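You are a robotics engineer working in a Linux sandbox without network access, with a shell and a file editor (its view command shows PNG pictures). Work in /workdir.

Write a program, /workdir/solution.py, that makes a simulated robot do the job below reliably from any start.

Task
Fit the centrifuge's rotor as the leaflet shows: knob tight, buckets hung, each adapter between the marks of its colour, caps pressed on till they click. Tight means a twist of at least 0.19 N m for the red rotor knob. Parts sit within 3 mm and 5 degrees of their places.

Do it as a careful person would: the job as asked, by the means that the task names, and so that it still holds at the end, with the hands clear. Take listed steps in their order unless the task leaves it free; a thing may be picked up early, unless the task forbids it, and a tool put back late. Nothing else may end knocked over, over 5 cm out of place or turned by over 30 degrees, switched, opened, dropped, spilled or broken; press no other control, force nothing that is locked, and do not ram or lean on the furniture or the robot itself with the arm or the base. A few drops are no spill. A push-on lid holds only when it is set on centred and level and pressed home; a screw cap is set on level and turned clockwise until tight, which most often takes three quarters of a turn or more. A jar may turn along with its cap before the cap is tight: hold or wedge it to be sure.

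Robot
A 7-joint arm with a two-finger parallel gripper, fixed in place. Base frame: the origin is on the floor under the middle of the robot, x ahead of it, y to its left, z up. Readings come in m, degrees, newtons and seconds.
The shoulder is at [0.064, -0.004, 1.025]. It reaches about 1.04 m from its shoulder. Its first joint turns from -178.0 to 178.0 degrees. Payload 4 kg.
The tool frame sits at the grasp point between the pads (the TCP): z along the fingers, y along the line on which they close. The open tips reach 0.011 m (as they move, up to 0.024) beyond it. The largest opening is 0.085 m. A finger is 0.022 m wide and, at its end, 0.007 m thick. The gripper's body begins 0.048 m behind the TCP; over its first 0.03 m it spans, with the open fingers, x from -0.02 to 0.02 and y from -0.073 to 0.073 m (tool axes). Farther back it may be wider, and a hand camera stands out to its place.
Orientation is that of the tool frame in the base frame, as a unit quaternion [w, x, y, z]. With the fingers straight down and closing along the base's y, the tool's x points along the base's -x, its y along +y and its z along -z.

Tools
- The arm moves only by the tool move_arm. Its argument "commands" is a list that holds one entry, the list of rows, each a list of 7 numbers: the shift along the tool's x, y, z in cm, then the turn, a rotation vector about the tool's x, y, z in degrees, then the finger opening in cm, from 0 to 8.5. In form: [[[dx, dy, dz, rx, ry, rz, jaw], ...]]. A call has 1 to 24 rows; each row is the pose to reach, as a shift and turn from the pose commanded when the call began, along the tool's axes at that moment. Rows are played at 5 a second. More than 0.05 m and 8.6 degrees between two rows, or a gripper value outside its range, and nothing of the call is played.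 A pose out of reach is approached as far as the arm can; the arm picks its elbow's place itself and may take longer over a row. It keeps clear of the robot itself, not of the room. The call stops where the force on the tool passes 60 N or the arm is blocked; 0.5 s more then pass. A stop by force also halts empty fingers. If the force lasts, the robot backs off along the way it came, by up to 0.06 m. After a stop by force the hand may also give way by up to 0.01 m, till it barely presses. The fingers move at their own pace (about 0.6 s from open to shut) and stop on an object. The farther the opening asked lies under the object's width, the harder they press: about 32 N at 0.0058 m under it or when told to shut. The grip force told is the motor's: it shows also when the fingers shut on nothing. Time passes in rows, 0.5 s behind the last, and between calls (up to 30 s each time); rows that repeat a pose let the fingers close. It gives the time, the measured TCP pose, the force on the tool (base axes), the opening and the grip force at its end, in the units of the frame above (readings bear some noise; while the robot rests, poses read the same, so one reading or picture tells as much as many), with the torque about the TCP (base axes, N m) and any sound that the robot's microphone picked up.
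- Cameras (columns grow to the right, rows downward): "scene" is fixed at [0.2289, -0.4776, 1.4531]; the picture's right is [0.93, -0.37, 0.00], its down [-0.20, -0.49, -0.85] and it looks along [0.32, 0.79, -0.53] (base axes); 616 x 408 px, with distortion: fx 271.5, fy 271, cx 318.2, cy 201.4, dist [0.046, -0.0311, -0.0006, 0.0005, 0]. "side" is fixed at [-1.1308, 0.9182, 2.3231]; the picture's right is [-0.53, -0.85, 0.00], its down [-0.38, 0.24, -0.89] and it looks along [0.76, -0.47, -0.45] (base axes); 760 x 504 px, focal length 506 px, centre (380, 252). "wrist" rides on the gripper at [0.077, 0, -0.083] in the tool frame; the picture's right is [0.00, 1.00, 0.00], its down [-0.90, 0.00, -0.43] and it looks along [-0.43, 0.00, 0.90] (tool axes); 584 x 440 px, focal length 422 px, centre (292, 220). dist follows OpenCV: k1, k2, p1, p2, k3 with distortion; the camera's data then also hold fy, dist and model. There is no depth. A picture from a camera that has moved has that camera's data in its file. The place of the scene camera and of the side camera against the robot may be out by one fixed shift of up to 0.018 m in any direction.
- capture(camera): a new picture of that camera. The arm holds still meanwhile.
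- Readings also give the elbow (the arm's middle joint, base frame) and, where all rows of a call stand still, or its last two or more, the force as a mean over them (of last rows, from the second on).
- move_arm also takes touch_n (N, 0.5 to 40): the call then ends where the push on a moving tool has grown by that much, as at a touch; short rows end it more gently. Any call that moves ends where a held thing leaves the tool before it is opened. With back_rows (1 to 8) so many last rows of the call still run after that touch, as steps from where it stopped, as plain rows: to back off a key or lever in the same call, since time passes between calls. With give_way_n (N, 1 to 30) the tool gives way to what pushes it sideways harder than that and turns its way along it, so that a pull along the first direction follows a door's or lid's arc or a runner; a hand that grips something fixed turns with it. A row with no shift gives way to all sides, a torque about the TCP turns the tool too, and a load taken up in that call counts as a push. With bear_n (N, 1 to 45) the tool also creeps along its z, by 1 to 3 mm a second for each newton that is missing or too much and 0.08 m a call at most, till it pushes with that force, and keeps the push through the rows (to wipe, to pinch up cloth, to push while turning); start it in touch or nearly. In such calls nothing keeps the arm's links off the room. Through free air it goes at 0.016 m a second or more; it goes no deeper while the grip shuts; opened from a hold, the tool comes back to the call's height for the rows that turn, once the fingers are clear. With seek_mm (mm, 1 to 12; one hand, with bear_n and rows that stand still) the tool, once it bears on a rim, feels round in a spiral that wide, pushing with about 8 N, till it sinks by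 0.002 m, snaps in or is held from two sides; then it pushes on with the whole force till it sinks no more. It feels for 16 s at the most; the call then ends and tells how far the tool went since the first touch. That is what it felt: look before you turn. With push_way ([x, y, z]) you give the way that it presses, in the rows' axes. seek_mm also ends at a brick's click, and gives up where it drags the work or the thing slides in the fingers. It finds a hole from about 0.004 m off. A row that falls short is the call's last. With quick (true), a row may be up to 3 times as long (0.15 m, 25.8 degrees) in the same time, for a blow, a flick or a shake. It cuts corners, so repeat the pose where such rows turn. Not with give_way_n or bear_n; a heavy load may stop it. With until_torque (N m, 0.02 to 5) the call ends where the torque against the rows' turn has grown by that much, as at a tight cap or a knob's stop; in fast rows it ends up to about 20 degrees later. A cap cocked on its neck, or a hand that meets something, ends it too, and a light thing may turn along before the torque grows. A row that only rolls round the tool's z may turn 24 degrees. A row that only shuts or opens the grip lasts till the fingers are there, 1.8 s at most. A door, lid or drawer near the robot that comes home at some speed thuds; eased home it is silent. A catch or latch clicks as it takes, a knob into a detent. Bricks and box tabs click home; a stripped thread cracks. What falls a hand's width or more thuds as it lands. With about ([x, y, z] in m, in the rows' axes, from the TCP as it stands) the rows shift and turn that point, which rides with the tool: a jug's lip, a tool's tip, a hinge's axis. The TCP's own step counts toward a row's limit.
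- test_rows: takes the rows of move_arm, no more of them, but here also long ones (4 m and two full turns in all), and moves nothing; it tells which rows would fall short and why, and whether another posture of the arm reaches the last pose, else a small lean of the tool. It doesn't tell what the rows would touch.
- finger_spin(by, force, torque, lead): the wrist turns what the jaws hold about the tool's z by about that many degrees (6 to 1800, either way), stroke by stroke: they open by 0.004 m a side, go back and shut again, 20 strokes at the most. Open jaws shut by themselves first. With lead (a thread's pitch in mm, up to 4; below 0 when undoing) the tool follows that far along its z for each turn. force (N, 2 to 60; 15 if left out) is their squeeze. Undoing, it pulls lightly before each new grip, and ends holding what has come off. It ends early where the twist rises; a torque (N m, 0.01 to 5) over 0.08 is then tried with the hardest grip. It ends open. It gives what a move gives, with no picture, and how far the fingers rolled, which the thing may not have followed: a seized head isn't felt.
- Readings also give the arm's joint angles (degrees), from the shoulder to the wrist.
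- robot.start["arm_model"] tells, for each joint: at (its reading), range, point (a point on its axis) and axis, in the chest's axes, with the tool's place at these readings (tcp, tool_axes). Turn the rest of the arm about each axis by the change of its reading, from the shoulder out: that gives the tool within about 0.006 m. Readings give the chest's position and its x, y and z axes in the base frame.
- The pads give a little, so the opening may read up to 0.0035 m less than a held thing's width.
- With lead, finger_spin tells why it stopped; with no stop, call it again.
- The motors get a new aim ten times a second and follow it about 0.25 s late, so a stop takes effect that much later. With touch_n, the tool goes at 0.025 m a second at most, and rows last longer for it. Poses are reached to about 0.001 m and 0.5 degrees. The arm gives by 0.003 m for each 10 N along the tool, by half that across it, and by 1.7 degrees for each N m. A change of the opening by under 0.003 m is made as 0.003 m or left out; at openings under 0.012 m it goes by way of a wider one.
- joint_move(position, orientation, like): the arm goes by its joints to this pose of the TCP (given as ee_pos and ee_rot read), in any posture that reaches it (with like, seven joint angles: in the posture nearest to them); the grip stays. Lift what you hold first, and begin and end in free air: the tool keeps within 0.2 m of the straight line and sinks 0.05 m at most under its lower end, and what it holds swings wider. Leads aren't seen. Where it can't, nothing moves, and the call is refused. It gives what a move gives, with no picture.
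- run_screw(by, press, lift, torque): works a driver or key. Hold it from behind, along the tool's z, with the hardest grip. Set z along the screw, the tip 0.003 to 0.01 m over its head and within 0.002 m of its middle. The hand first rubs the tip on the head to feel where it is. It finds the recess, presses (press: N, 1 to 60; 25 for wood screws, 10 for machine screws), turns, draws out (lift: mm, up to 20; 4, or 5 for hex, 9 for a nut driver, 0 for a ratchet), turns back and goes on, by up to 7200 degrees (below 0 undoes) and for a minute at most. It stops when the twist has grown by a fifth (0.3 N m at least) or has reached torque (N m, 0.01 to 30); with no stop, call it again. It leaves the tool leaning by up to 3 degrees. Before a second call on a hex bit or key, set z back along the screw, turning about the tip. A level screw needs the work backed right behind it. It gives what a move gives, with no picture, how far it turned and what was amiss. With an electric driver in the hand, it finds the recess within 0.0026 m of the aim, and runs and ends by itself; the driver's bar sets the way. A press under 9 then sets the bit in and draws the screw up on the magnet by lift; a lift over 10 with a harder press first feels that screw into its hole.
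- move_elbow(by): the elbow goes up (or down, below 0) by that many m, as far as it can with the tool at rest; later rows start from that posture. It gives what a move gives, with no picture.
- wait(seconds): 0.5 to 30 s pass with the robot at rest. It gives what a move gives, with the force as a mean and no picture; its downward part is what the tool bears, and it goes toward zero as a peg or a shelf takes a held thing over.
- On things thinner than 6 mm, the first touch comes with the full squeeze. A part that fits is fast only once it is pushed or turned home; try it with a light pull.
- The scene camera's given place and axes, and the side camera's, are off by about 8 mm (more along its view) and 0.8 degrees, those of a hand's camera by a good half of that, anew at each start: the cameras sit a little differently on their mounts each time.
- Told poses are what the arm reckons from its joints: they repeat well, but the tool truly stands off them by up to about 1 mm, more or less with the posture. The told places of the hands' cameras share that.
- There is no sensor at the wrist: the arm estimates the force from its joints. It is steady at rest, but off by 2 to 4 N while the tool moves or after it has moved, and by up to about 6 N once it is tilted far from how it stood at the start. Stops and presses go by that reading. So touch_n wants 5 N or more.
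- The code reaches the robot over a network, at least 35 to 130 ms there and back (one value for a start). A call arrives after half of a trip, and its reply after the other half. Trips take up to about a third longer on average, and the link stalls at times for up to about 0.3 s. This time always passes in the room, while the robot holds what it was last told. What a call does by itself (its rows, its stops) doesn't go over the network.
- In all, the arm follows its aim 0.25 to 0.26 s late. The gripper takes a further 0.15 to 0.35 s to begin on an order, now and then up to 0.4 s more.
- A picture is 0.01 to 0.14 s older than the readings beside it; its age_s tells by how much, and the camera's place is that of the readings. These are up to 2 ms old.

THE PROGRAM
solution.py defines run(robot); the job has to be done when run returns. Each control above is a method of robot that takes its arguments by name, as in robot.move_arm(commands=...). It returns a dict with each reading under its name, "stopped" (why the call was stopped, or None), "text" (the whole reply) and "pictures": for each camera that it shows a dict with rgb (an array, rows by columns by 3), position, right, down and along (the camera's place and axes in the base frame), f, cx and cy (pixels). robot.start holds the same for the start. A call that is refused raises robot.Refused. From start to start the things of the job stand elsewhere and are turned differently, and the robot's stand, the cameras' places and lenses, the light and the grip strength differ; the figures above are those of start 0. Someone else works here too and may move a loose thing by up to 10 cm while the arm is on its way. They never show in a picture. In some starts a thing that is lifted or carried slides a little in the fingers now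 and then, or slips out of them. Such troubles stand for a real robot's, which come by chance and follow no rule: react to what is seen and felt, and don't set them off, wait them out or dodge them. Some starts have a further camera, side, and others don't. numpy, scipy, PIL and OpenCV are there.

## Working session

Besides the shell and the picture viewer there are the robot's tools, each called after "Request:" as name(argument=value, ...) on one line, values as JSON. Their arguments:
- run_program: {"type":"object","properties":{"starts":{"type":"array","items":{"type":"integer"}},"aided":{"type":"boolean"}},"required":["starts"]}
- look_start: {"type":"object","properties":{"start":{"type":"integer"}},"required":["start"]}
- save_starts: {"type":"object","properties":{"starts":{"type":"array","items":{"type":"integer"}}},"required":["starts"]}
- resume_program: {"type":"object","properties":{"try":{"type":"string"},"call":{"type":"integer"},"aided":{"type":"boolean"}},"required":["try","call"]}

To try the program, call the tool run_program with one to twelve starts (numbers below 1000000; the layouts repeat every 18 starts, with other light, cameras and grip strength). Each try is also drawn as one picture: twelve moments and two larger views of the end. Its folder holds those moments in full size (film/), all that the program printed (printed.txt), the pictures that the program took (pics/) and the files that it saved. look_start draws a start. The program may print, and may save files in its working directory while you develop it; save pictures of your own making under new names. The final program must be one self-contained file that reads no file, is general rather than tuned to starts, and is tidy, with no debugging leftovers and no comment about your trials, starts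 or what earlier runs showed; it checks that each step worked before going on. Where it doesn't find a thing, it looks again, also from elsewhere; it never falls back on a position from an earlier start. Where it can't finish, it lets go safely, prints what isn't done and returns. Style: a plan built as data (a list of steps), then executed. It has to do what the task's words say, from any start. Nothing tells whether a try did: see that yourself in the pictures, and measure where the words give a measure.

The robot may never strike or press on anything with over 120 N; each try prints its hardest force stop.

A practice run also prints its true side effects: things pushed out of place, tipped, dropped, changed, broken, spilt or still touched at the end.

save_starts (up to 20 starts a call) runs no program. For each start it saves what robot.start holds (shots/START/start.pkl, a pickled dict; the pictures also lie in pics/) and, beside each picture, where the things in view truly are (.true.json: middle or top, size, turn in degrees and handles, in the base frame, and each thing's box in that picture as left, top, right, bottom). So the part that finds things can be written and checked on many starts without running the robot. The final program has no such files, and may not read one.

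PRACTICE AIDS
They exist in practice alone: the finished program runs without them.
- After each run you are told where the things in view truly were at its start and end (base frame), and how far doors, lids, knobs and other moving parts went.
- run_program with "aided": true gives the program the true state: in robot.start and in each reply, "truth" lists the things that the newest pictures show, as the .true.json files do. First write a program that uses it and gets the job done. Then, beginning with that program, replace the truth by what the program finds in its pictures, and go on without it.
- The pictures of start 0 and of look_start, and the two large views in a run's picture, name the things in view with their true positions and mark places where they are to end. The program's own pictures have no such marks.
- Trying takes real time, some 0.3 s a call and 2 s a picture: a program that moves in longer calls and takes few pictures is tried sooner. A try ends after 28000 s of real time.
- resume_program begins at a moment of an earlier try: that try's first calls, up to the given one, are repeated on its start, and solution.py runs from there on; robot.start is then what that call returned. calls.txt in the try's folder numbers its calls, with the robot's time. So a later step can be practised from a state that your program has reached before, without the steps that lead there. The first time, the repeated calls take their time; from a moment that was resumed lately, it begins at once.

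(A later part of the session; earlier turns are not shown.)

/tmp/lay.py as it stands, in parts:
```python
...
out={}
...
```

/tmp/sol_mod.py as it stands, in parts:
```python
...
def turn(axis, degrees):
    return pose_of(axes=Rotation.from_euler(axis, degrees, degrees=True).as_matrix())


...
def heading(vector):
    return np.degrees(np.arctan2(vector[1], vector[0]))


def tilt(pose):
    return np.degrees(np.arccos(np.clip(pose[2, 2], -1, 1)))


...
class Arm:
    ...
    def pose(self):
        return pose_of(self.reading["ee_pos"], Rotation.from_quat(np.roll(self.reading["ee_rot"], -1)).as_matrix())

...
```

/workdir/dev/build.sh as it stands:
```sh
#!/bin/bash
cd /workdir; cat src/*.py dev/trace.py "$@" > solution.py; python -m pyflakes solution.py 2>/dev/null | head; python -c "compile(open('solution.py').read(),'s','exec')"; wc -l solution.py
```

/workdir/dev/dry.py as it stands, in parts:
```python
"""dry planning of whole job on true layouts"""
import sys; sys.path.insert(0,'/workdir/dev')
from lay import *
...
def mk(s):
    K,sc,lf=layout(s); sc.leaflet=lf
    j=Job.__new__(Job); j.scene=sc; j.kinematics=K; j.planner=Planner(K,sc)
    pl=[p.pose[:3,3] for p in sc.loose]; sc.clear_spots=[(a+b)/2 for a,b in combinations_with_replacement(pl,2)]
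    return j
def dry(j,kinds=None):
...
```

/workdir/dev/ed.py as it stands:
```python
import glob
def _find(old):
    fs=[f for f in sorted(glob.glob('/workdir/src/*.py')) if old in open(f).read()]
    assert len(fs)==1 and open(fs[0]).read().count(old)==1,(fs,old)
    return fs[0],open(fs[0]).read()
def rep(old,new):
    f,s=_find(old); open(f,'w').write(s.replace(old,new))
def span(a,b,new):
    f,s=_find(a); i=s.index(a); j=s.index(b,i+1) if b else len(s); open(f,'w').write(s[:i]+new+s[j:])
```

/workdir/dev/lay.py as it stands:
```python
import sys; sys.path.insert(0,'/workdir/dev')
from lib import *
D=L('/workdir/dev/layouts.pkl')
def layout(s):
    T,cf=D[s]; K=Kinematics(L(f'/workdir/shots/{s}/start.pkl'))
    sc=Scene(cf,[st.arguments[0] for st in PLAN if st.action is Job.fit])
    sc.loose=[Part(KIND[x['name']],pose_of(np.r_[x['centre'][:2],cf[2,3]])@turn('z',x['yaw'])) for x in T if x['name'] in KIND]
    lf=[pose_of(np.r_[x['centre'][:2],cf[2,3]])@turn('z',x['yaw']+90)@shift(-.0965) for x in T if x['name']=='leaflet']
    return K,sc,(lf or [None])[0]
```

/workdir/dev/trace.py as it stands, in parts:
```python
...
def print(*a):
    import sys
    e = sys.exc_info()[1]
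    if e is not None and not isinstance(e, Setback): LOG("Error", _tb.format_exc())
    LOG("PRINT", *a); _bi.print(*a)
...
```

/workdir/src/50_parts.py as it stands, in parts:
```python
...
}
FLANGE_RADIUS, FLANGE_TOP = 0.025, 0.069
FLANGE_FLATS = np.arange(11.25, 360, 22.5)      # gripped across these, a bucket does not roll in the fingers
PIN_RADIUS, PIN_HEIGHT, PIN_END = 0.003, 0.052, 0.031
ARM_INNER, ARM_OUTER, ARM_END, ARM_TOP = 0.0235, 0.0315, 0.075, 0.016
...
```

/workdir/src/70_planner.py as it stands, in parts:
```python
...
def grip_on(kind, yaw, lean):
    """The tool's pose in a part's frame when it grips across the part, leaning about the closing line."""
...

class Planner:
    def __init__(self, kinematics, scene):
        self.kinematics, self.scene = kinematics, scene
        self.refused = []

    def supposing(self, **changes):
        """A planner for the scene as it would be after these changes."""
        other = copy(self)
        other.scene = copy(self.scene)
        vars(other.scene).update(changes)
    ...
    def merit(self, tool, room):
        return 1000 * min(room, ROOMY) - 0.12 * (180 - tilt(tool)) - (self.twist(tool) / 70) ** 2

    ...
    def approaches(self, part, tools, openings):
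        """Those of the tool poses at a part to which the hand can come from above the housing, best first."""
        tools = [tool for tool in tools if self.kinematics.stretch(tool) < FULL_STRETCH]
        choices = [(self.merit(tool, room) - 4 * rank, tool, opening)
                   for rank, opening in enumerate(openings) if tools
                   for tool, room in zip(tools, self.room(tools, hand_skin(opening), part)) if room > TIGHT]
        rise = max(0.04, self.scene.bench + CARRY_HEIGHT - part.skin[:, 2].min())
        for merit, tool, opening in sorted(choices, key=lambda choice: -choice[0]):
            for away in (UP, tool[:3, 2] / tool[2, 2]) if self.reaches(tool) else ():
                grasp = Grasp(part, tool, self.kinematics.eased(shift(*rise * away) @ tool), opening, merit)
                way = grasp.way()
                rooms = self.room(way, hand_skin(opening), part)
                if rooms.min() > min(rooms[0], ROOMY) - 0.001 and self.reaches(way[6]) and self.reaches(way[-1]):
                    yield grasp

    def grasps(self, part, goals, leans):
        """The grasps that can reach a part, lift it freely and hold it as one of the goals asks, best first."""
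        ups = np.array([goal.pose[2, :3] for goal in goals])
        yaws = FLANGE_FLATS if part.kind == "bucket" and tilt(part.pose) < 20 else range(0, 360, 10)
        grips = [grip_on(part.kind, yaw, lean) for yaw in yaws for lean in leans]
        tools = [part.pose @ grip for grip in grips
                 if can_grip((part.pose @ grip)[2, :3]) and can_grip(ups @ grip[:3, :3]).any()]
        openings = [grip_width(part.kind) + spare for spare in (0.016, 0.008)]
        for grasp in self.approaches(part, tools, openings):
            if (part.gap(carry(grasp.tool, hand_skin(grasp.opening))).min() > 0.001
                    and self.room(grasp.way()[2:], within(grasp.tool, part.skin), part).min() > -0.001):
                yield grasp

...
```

```bash
cd /workdir && export OMP_NUM_THREADS=1; grep -B8 -A12 "   pins" runs/024_start53/log.txt | cut -c1-150; (python dev/dry.py 0 1 2 3 4 5 6 7 8 & python dev/dry.py 9 10 11 12 13 14 15 16 17; wait) | cut -c1-230
```

```text
   share 0.71
   held bucket in cf [ -10.1 -228.7   21.7    0.7   -3.3   -6.2] in hand [-5.1  1.2 39.7] [14.7 -1.9]
263 move_arm  t 684.5 [0.6644, 0.0341, 0.8272] F [1.5, 1.6, -3.2] M -0.05 w 0.0492 q [10, 47, 23, 83, -38, 49, 68]  
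264 move_arm {'touch_n': 7} t 686.2 [0.6659, 0.0358, 0.8179] F [0.6, 0.6, -3.3] M -0.01 w 0.0492 q [10, 48, 22, 83, -39, 48, 68]  stopped in row 4: th
265 capture ['put', 'g', 'look_at_held']
   share 0.62
   held bucket in cf [ -72.7 -221.5   12.4    3.2   45.6   -4.4] in hand [-33.    1.   32.2] [49.9 -1.8]
266 capture ['put_aside', 'put', 'look_at_pins']
   pins [ 0.   0.  -0.  -0.   0.  35.1] 0.4958492914835612
267 move_arm  t 688.6 [0.6647, 0.0348, 0.8217] F [0.8, 0.8, -3.4] M -0.06 w 0.0492 q [10, 47, 22, 83, -38, 48, 68]  
268 move_arm  t 691.3 [0.6589, 0.0291, 0.8328] F [0.5, 2.7, -4.0] M -0.21 w 0.0492 q [-61, 85, -74, 111, -58, -15, 142]  
269 capture ['put', 'g', 'look_at_held']
   share 0.7
   held bucket in cf [ -27.4 -227.    10.8    0.7    6.6   -6.3] in hand [-34.4   0.9  29.6] [52.8 -1.7]
270 move_arm  t 693.4 [0.6575, 0.028, 0.8309] F [2.1, 4.5, -4.0] M -0.27 w 0.0492 q [-65, 94, -77, 112, -49, -15, 143]  
271 move_arm {'touch_n': 7} t 695.1 [0.6569, 0.0285, 0.8204] F [1.5, 3.6, -3.4] M -0.09 w 0.0492 q [-65, 96, -77, 112, -47, -15, 143]  stopped in row 
272 capture ['put', 'g', 'look_at_held']
   share 0.74
   held bucket in cf [ -19.1 -227.5    0.2    0.    -0.9   -6.2] in hand [-34.    1.   29.2] [52.6 -1.7]
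273 move_arm  t 697.0 [0.6574, 0.028, 0.8204] F [1.5, 3.5, -4.0] M -0.13 w 0.0583 q [-65, 95, -76, 111, -47, -15, 143]  
274 move_arm  t 698.0 [0.6575, 0.0285, 0.865] F [0.9, 4.3, -3.2] M -0.26 w 0.0583 q [-64, 88, -78, 113, -50, -14, 139]  
0 xx.xx. ro12/0[-8>0] kn12/0[-10>0] bu12/0 bu10/10 bu12/0[-11>0] bu12/0[-13>0] bl12/0 bl12/0 ye12/0 ye12/0 ca12/0 ca12/0 ca11/10 ca12/0[-12>-3] 20
9 x..x.. ro12/0[-8>0] kn12/0[-9>-1] bu12/0 bu11/0 bu12/0[-12>0] bu12/0[-13>0] bl12/0 bl12/0 ye12/0 ye12/0 ca12/0 ca12/0 ca10/10 ca12/0[-13>0] 21
1 x..x.. ro12/0[-7>-0] kn12/0[-11>-3] bu12/0 bu12/0 bu12/0[-11>0] bu11/0[-11>0] bl12/0 bl12/0 ye12/0 ye12/0 ca12/0 ca12/0 ca12/0[-8>0] ca7/30 19
10 x..xx. ro12/0[-9>-9] kn12/0[-10>-2] bu12/0 bu10/0 bu12/0[-10>-0] bu12/0[-12>-0] bl12/0 bl12/0 ye12/0 ye12/0 ca12/0 ca11/10 ca12/0[-8>-0] ca4/40 21
2 xx.xx. ro12/0[-6>-6] kn12/0[-16>-3] bu11/0 bu12/0 bu11/0[-12>0] bu12/0[-14>-1] bl12/0 bl12/0 ye12/0 ye12/0 ca12/0 ca12/0 ca12/0 ca12/0[-13>-1] 21
11 ...x.. ro12/0[-9>-9] kn12/0[-14>-1] bu12/0 bu12/0[-11>0] bu10/10[-14>-14] bu4/30 bl12/0 bl12/0 ye12/0 LID REGRIP(ye 3/2 upright) ye12/0 ca12/0 ca11/10 ca12/0[-14>-1] ca5/20 26
3 xx.xx. ro12/0[-6>-6] kn12/0[-16>-5] bu12/0 bu12/0 bu12/0[-10>-0] bu12/0[-12>-0] bl12/0 bl12/0 ye12/0 ye12/0 ca12/0 ca12/0 ca11/10 ca12/0[-15>-1] 22
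12 xx.xx. ro12/0[-8>-3] kn12/0[-13>-1] bu12/0 bu11/0 bu12/0[-12>-1] bu12/0[-15>-1] bl12/0 bl12/0 ye12/0 ye12/0 ca11/0 ca11/10 ca12/0[-15>-4] DRAG(7/40 [ 9. 10.]) ca8/30 24
4 ...... ro12/0 kn11/10[-10>-1] bu12/0 bu12/0 bu12/0[-10>0] bu11/0[-11>0] bl12/0 bl12/0 ye12/0 ye12/0 ca12/0 ca12/0 ca12/0 ca12/0[-15>-1] 20
13 x..xx. ro12/0 kn12/0[-16>-6] bu12/0 bu10/10 bu12/0[-15>-1] bu11/0[-13>-1] bl12/0 bl12/0[-6>-0] ye12/0 ye12/0 ca12/0 ca12/0 ca11/10 ca12/0[-14>-0] 20
5 x..x.. ro12/0[-8>0] kn12/0[-12>-3] bu12/0 bu12/0 bu12/0[-15>-1] bu12/0[-15>-1] bl12/0 bl12/0 ye12/0 LID REGRIP(ye 12/0 upright) ye12/0 ca12/0 ca12/0 ca11/10 ca12/0[-10>0] 25
6 x..xx. ro12/0[-6>-6] kn12/0[-13>-3] bu12/0 bu10/10 bu12/0[-14>0] bu12/0[-14>0] bl12/0 bl12/0 ye12/0 ye11/0 ca12/0 ca11/10 ca12/0[-10>-2] ca6/20 18
14 x..xx. ro12/0[-10>-5] kn12/0 bu12/0 bu12/0 bu12/0[-12>-0] bu12/0[-14>-0] bl12/0 bl12/0 ye12/0 ye10/10 ca12/0 ca11/10 ca12/0[-12>-1] DRAG(6/50 [7. 9.]) ca2/30 33
15 ...... ro12/0 kn12/0[-12>-3] bu12/0 bu12/0 bu12/0[-10>0] bu12/0[-15>-1] bl12/0 bl12/0 ye11/0 ye11/10 ca12/0 ca12/0 ca9/10 ca12/0[-11>0] 18
16 xx.xxx ro12/0[-8>-0] kn12/0[-9>-1] bu12/0 bu12/0[-6>-0] bu12/0[-11>-1] bu12/0[-15>-1] bl12/0 bl12/0 ye12/0 ye12/0 ca10/20 ca10/20 ca12/0[-12>-3] ca4/20 17
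7 x..x.. ro12/0[-6>0] kn12/0[-14>-3] bu12/0 bu12/0 bu12/0[-12>0] bu12/0[-14>-0] bl12/0 bl12/0 ye12/0 ye12/0 ca12/0 ca11/10 ca12/0[-11>0] DRAG(7/40 [-3. -4.]) ca11/10 42
8 ...x.. ro12/0 kn11/10[-16>-5] bu12/0 bu11/0 bu12/0[-10>-0] bu11/0[-11>0] bl12/0 bl11/10 ye12/0 ye11/10 ca12/0 ca12/0 ca9/20 ca12/0[-12>-0] 20
17 xx.xx. ro12/0[-9>-3] kn12/0[-12>-1] bu12/0 bu12/0 bu12/0[-12>-0] bu12/0[-11>-0] bl12/0 bl12/0 ye12/0 ye11/0 ca12/0 ca11/10 ca12/0[-11>-3] DRAG(6/50 [8. 9.]) ca-1/20 30
```

```bash
cd /workdir && export OMP_NUM_THREADS=1; cat > dev/h9.py <<'E'
import sys; sys.path.insert(0,'/workdir/dev')
from dry import *
from multiprocessing import Pool
def one(a):
    s,seed=a; out=[]
    for yaws in (np.arange(11.25,360,22.5),np.arange(0,360,10)):
        sol_mod.FLANGE_FLATS=yaws; j=mk(s); r=np.random.default_rng(seed)
        for p in j.scene.loose:
            if p.kind=='bucket' and seed: p.pose=p.pose@turn('z',r.uniform(0,360))
        out.append(' '.join(re.sub(r'\[.*','',x) for x in dry(j,['rotor','knob']+['bucket']*4)[2:]))
    return '%d/%d %-50s | %s'%(s,seed,*out)
import re
for r in Pool(2).imap(one,[(11,0)]+[(s,s+1) for s in range(18)]+[(11,k) for k in (1,2,3)]): print(r,flush=True)
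E
python dev/h9.py
```

```text
11/0 bu12/0 bu12/0 bu10/10 bu4/30                       | bu12/0 bu12/0 bu9/20 bu10/10
0/1 bu12/0 bu12/0 bu12/0 bu7/10                        | bu12/0 bu10/10 bu12/0 bu12/0
1/2 bu12/0 bu11/10 bu12/0 bu12/0                       | bu12/0 bu12/0 bu12/0 bu12/0
2/3 bu11/0 bu12/0 bu11/0 bu12/0                        | bu11/0 bu12/0 bu12/0 bu12/0
3/4 bu12/0 bu12/0 bu12/0 bu11/0                        | bu12/0 bu12/0 bu12/0 bu12/0
4/5 bu12/0 bu12/0 bu12/0 bu11/0                        | bu12/0 bu12/0 bu12/0 bu11/0
5/6 bu12/0 bu11/0 bu12/0 bu12/0                        | bu12/0 bu12/0 bu12/0 bu12/0
6/7 bu12/0 bu10/10 bu12/0 bu12/0                       | bu12/0 bu10/10 bu12/0 bu12/0
7/8 bu12/0 bu12/0 bu12/0 bu12/0                        | bu12/0 bu12/0 bu12/0 bu12/0
8/9 bu12/0 bu10/10 bu12/0 bu11/0                       | bu12/0 bu11/0 bu12/0 bu10/10
9/10 bu12/0 bu11/0 bu12/0 bu11/0                        | bu12/0 bu11/0 bu12/0 bu11/0
10/11 bu12/0 bu11/0 bu12/0 bu12/0                        | bu12/0 bu11/0 bu12/0 bu12/0
11/12 bu12/0 bu12/0 bu10/10 REGRIP(bu 4/20 upright) bu12/0 | bu12/0 bu12/0 bu10/10 REGRIP(bu 9/15 upright) bu12/0
12/13 bu12/0 bu11/0 bu12/0 bu11/0                        | bu12/0 bu12/0 bu12/0 bu11/0
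13/14 bu12/0 bu11/0 bu12/0 REGRIP(bu 11/0 upright) bu12/0 | bu12/0 bu11/0 bu12/0 bu10/10
14/15 bu12/0 bu12/0 bu12/0 bu12/0                        | bu12/0 bu12/0 bu12/0 bu11/10
15/16 bu12/0 bu12/0 bu12/0 bu12/0                        | bu12/0 bu12/0 bu12/0 bu12/0
16/17 bu12/0 bu12/0 bu12/0 bu12/0                        | bu12/0 bu12/0 bu12/0 bu12/0
17/18 bu12/0 bu10/10 bu12/0 bu12/0                       | bu12/0 bu12/0 bu12/0 bu12/0
11/1 bu12/0 bu12/0 bu10/10 REGRIP(bu 4/20 upright) bu12/0 | bu12/0 bu12/0 bu8/10 bu10/10
11/2 bu12/0 bu12/0 bu10/10 bu1/10                       | bu12/0 bu12/0 bu7/10 bu10/10
11/3 bu12/0 bu12/0 bu10/10 bu5/10                       | bu12/0 bu12/0 bu7/10 bu10/10
```

```bash
cd /workdir && export OMP_NUM_THREADS=1; python - <<'E'
import sys; sys.path.insert(0,'dev')
from ed import *
rep('''FLANGE_RADIUS, FLANGE_TOP = 0.025, 0.069
FLANGE_FLATS = np.arange(11.25, 360, 22.5)      # gripped across these, a bucket does not roll in the fingers
''','''FLANGE_RADIUS, FLANGE_TOP, FLANGE_FLAT = 0.025, 0.069, 360 / 16
''')
rep('''        yaws = FLANGE_FLATS if part.kind == "bucket" and tilt(part.pose) < 20 else range(0, 360, 10)
        grips = [grip_on(part.kind, yaw, lean) for yaw in yaws for lean in leans]
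''','''        grips = [grip_on(part.kind, yaw, lean) for yaw in np.arange(0, 360, FLANGE_FLAT / 2) for lean in leans]
''')
rep('''class Planner:
''','''def off_flats(part, tool):
    """By how many degrees a grip misses the flats of a bucket's flange, so that it may roll in the fingers."""
    closing = heading(tool[:3, 1] @ part.pose[:3, :3])
    return abs(closing % FLANGE_FLAT - FLANGE_FLAT / 2) if part.kind == "bucket" else 0.0


class Planner:
''')
rep('''        choices = [(self.merit(tool, room) - 4 * rank, tool, opening)
''','''        choices = [(self.merit(tool, room) - 4 * rank - 0.15 * off_flats(part, tool), tool, opening)
''')
E
(python dev/dry.py 0 1 2 3 4 5 6 7 8 & python dev/dry.py 9 10 11 12 13 14 15 16 17; wait) | sed 's/\[[-0-9]*>[-0-9]*\]//g' | cut -c1-230; cat dev/monkey.py
```

```text
0 xx.xx. ro12/0 kn12/0 bu12/0 bu10/10 bu12/0 bu12/0 bl12/0 bl12/0 ye12/0 ye12/0 ca12/0 ca12/0 ca11/10 ca12/0 23
9 x..x.. ro12/0 kn12/0 bu12/0 bu11/0 bu12/0 bu12/0 bl12/0 bl12/0 ye12/0 ye12/0 ca12/0 ca12/0 ca10/10 ca12/0 24
1 x..x.. ro12/0 kn12/0 bu12/0 bu12/0 bu12/0 bu11/0 bl12/0 bl12/0 ye12/0 ye12/0 ca12/0 ca12/0 ca12/0 ca7/20 23
10 x..xx. ro12/0 kn12/0 bu12/0 bu10/0 bu12/0 bu12/0 bl12/0 bl12/0 ye12/0 ye12/0 ca12/0 ca11/10 ca12/0 ca1/40 25
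2 xx.xx. ro12/0 kn12/0 bu11/0 bu12/0 bu11/0 bu12/0 bl12/0 bl12/0 ye12/0 ye11/0 ca12/0 ca12/0 ca12/0 ca12/0 23
11 ...x.. ro12/0 kn12/0 bu12/0 bu12/0 bu10/10 bu6/20 bl12/0 bl12/0 ye12/0 LID REGRIP(ye 3/2 upright) ye12/0 ca12/0 ca11/10 ca7/30 ca12/0 32
3 xx.xx. ro12/0 kn12/0 bu12/0 bu12/0 bu12/0 bu12/0 bl12/0 bl12/0 ye12/0 ye12/0 ca12/0 ca12/0 ca11/10 ca12/0 24
12 xx.xx. ro12/0 kn12/0 bu12/0 bu11/0 bu12/0 bu12/0 bl12/0 bl12/0 ye12/0 ye12/0 ca11/0 ca11/10 ca12/0 DRAG(7/40 [ 9. 10.]) ca8/30 26
4 ...... ro12/0 kn11/10 bu12/0 bu12/0 bu12/0 bu11/0 bl12/0 bl12/0 ye12/0 ye12/0 ca12/0 ca12/0 ca12/0 ca12/0 25
13 x..xx. ro12/0 kn12/0 bu12/0 bu10/10 bu12/0 bu11/0 bl12/0 bl12/0 ye12/0 ye12/0 ca12/0 ca12/0 ca11/10 ca12/0 25
5 x..x.. ro12/0 kn12/0 bu12/0 bu12/0 bu12/0 bu12/0 bl12/0 bl12/0 ye12/0 LID REGRIP(ye 12/0 upright) ye12/0 ca12/0 ca12/0 ca11/10 ca12/0 29
14 x..xx. ro12/0 kn12/0 bu12/0 bu12/0 bu12/0 bu12/0 bl12/0 bl12/0 ye12/0 ye10/10 ca12/0 ca11/10 ca12/0 DRAG(6/50 [7. 9.]) ca2/30 37
6 x..xx. ro12/0 kn12/0 bu12/0 bu10/10 bu12/0 bu12/0 bl12/0 bl12/0 ye12/0 ye11/0 ca12/0 ca11/10 ca12/0 ca6/20 22
15 ...... ro12/0 kn12/0 bu12/0 bu12/0 bu12/0 bu12/0 bl12/0 bl12/0 ye11/0 ye11/10 ca12/0 ca12/0 ca9/10 ca12/0 21
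16 xx.xxx ro12/0 kn12/0 bu12/0 bu12/0 bu12/0 bu12/0 bl12/0 bl12/0 ye12/0 ye12/0 ca10/20 ca10/20 ca12/0 ca5/20 21
7 x..x.. ro12/0 kn12/0 bu12/0 bu12/0 bu12/0 bu12/0 bl12/0 bl12/0 ye12/0 ye12/0 ca12/0 ca11/10 ca12/0 DRAG(7/40 [-3. -4.]) ca11/10 45
8 ...x.. ro12/0 kn11/10 bu12/0 bu11/0 bu12/0 bu11/0 bl12/0 bl11/10 ye12/0 ye11/10 ca12/0 ca12/0 ca9/20 ca12/0 25
17 xx.xx. ro12/0 kn12/0 bu12/0 bu12/0 bu12/0 bu12/0 bl12/0 bl12/0 ye12/0 ye11/0 ca12/0 ca11/10 ca12/0 DRAG(6/50 [8. 9.]) ca-2/30 35


# ---- development only: lets parts fall, to practise picking them up again
_take = Job.take; _dropped = set(); _rng = [None]
def _take2(self, grasp):
    _take(self, grasp)
    r = _rng[0] = _rng[0] or np.random.default_rng(int(abs(self.mount[0, 3]) * 1e9))
    if _step[0] in _dropped: return
    _dropped.add(_step[0])
    if r.random() > (0.8 if self.held.kind == "knob" else 0.4): return
    arm = self.arm; lean = r.uniform(10, 30) if self.held.kind == "rotor" else r.uniform(35, 75)
    pts = np.vstack([hand_skin(0.085), self.held.skin])
    for _ in range(60):
        pivot = pose_of(arm.aim[:3, 3]) @ turn("z", r.uniform(0, 360))
        goal = raised(pivot @ turn("y", lean) @ inv(pivot) @ arm.aim, -r.uniform(0.0, 0.08))
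        way = [between(arm.aim, goal, s) for s in np.linspace(0, 1, 8)]
        if self.planner.room(way, pts).min() > 0.01 and all(map(self.planner.reaches, way)): break
    else: return
    self.way_out = arm.aim; arm.line(goal); arm.open(0.085); arm.wait(1.0)
    raise Setback("DROP")
Job.take = _take2
_print = print
def print(*a):
    LOG("PRINT", *a)
    if "Not done" in a[0] or "fitted." in a[0]: _bi.print(a[0][:60])
```

```bash
cd /workdir && export OMP_NUM_THREADS=1; python - <<'E'
import sys; sys.path.insert(0,'dev')
from ed import *
rep('''        grips = [grip_on(part.kind, yaw, lean) for yaw in np.arange(0, 360, FLANGE_FLAT / 2) for lean in leans]
''','''        yaws = np.arange(0, 360, FLANGE_FLAT / 4 if part.kind == "bucket" else 10)
        grips = [grip_on(part.kind, yaw, lean) for yaw in yaws for lean in leans]
''')
E
(python dev/dry.py 0 6 11 & python dev/dry.py 10 13 17; wait) | sed 's/\[[-0-9]*>[-0-9]*\]//g' | cut -c1-230; dev/build.sh; df -h /workdir | tail -1
```

```text
0 xx.xx. ro12/0 kn12/0 bu12/0 bu10/10 bu12/0 bu12/0 bl12/0 bl12/0 ye12/0 ye12/0 ca12/0 ca12/0 ca11/10 ca12/0 36
10 x..xx. ro12/0 kn12/0 bu12/0 bu10/0 bu12/0 bu12/0 bl12/0 bl12/0 ye12/0 ye12/0 ca12/0 ca11/10 ca12/0 ca4/40 37
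6 x..xx. ro12/0 kn12/0 bu12/0 bu10/10 bu12/0 bu12/0 bl12/0 bl12/0 ye12/0 ye11/0 ca12/0 ca11/10 ca12/0 ca6/20 33
13 x..xx. ro12/0 kn12/0 bu12/0 bu10/0 bu12/0 bu11/0 bl12/0 bl12/0 ye12/0 ye12/0 ca12/0 ca12/0 ca11/10 ca12/0 36
11 ...x.. ro12/0 kn12/0 bu12/0 bu12/0 bu8/20 bu10/10 bl12/0 bl12/0 ye12/0 LID REGRIP(ye 3/2 upright) ye12/0 ca12/0 ca11/10 ca12/0 ca5/20 43
17 xx.xx. ro12/0 kn12/0 bu12/0 bu12/0 bu12/0 bu12/0 bl12/0 bl12/0 ye12/0 ye11/0 ca12/0 ca11/10 ca12/0 DRAG(6/50 [8. 9.]) ca-1/20 46
1872 solution.py
/dev/vda        252G   11G   71G  13% /
```

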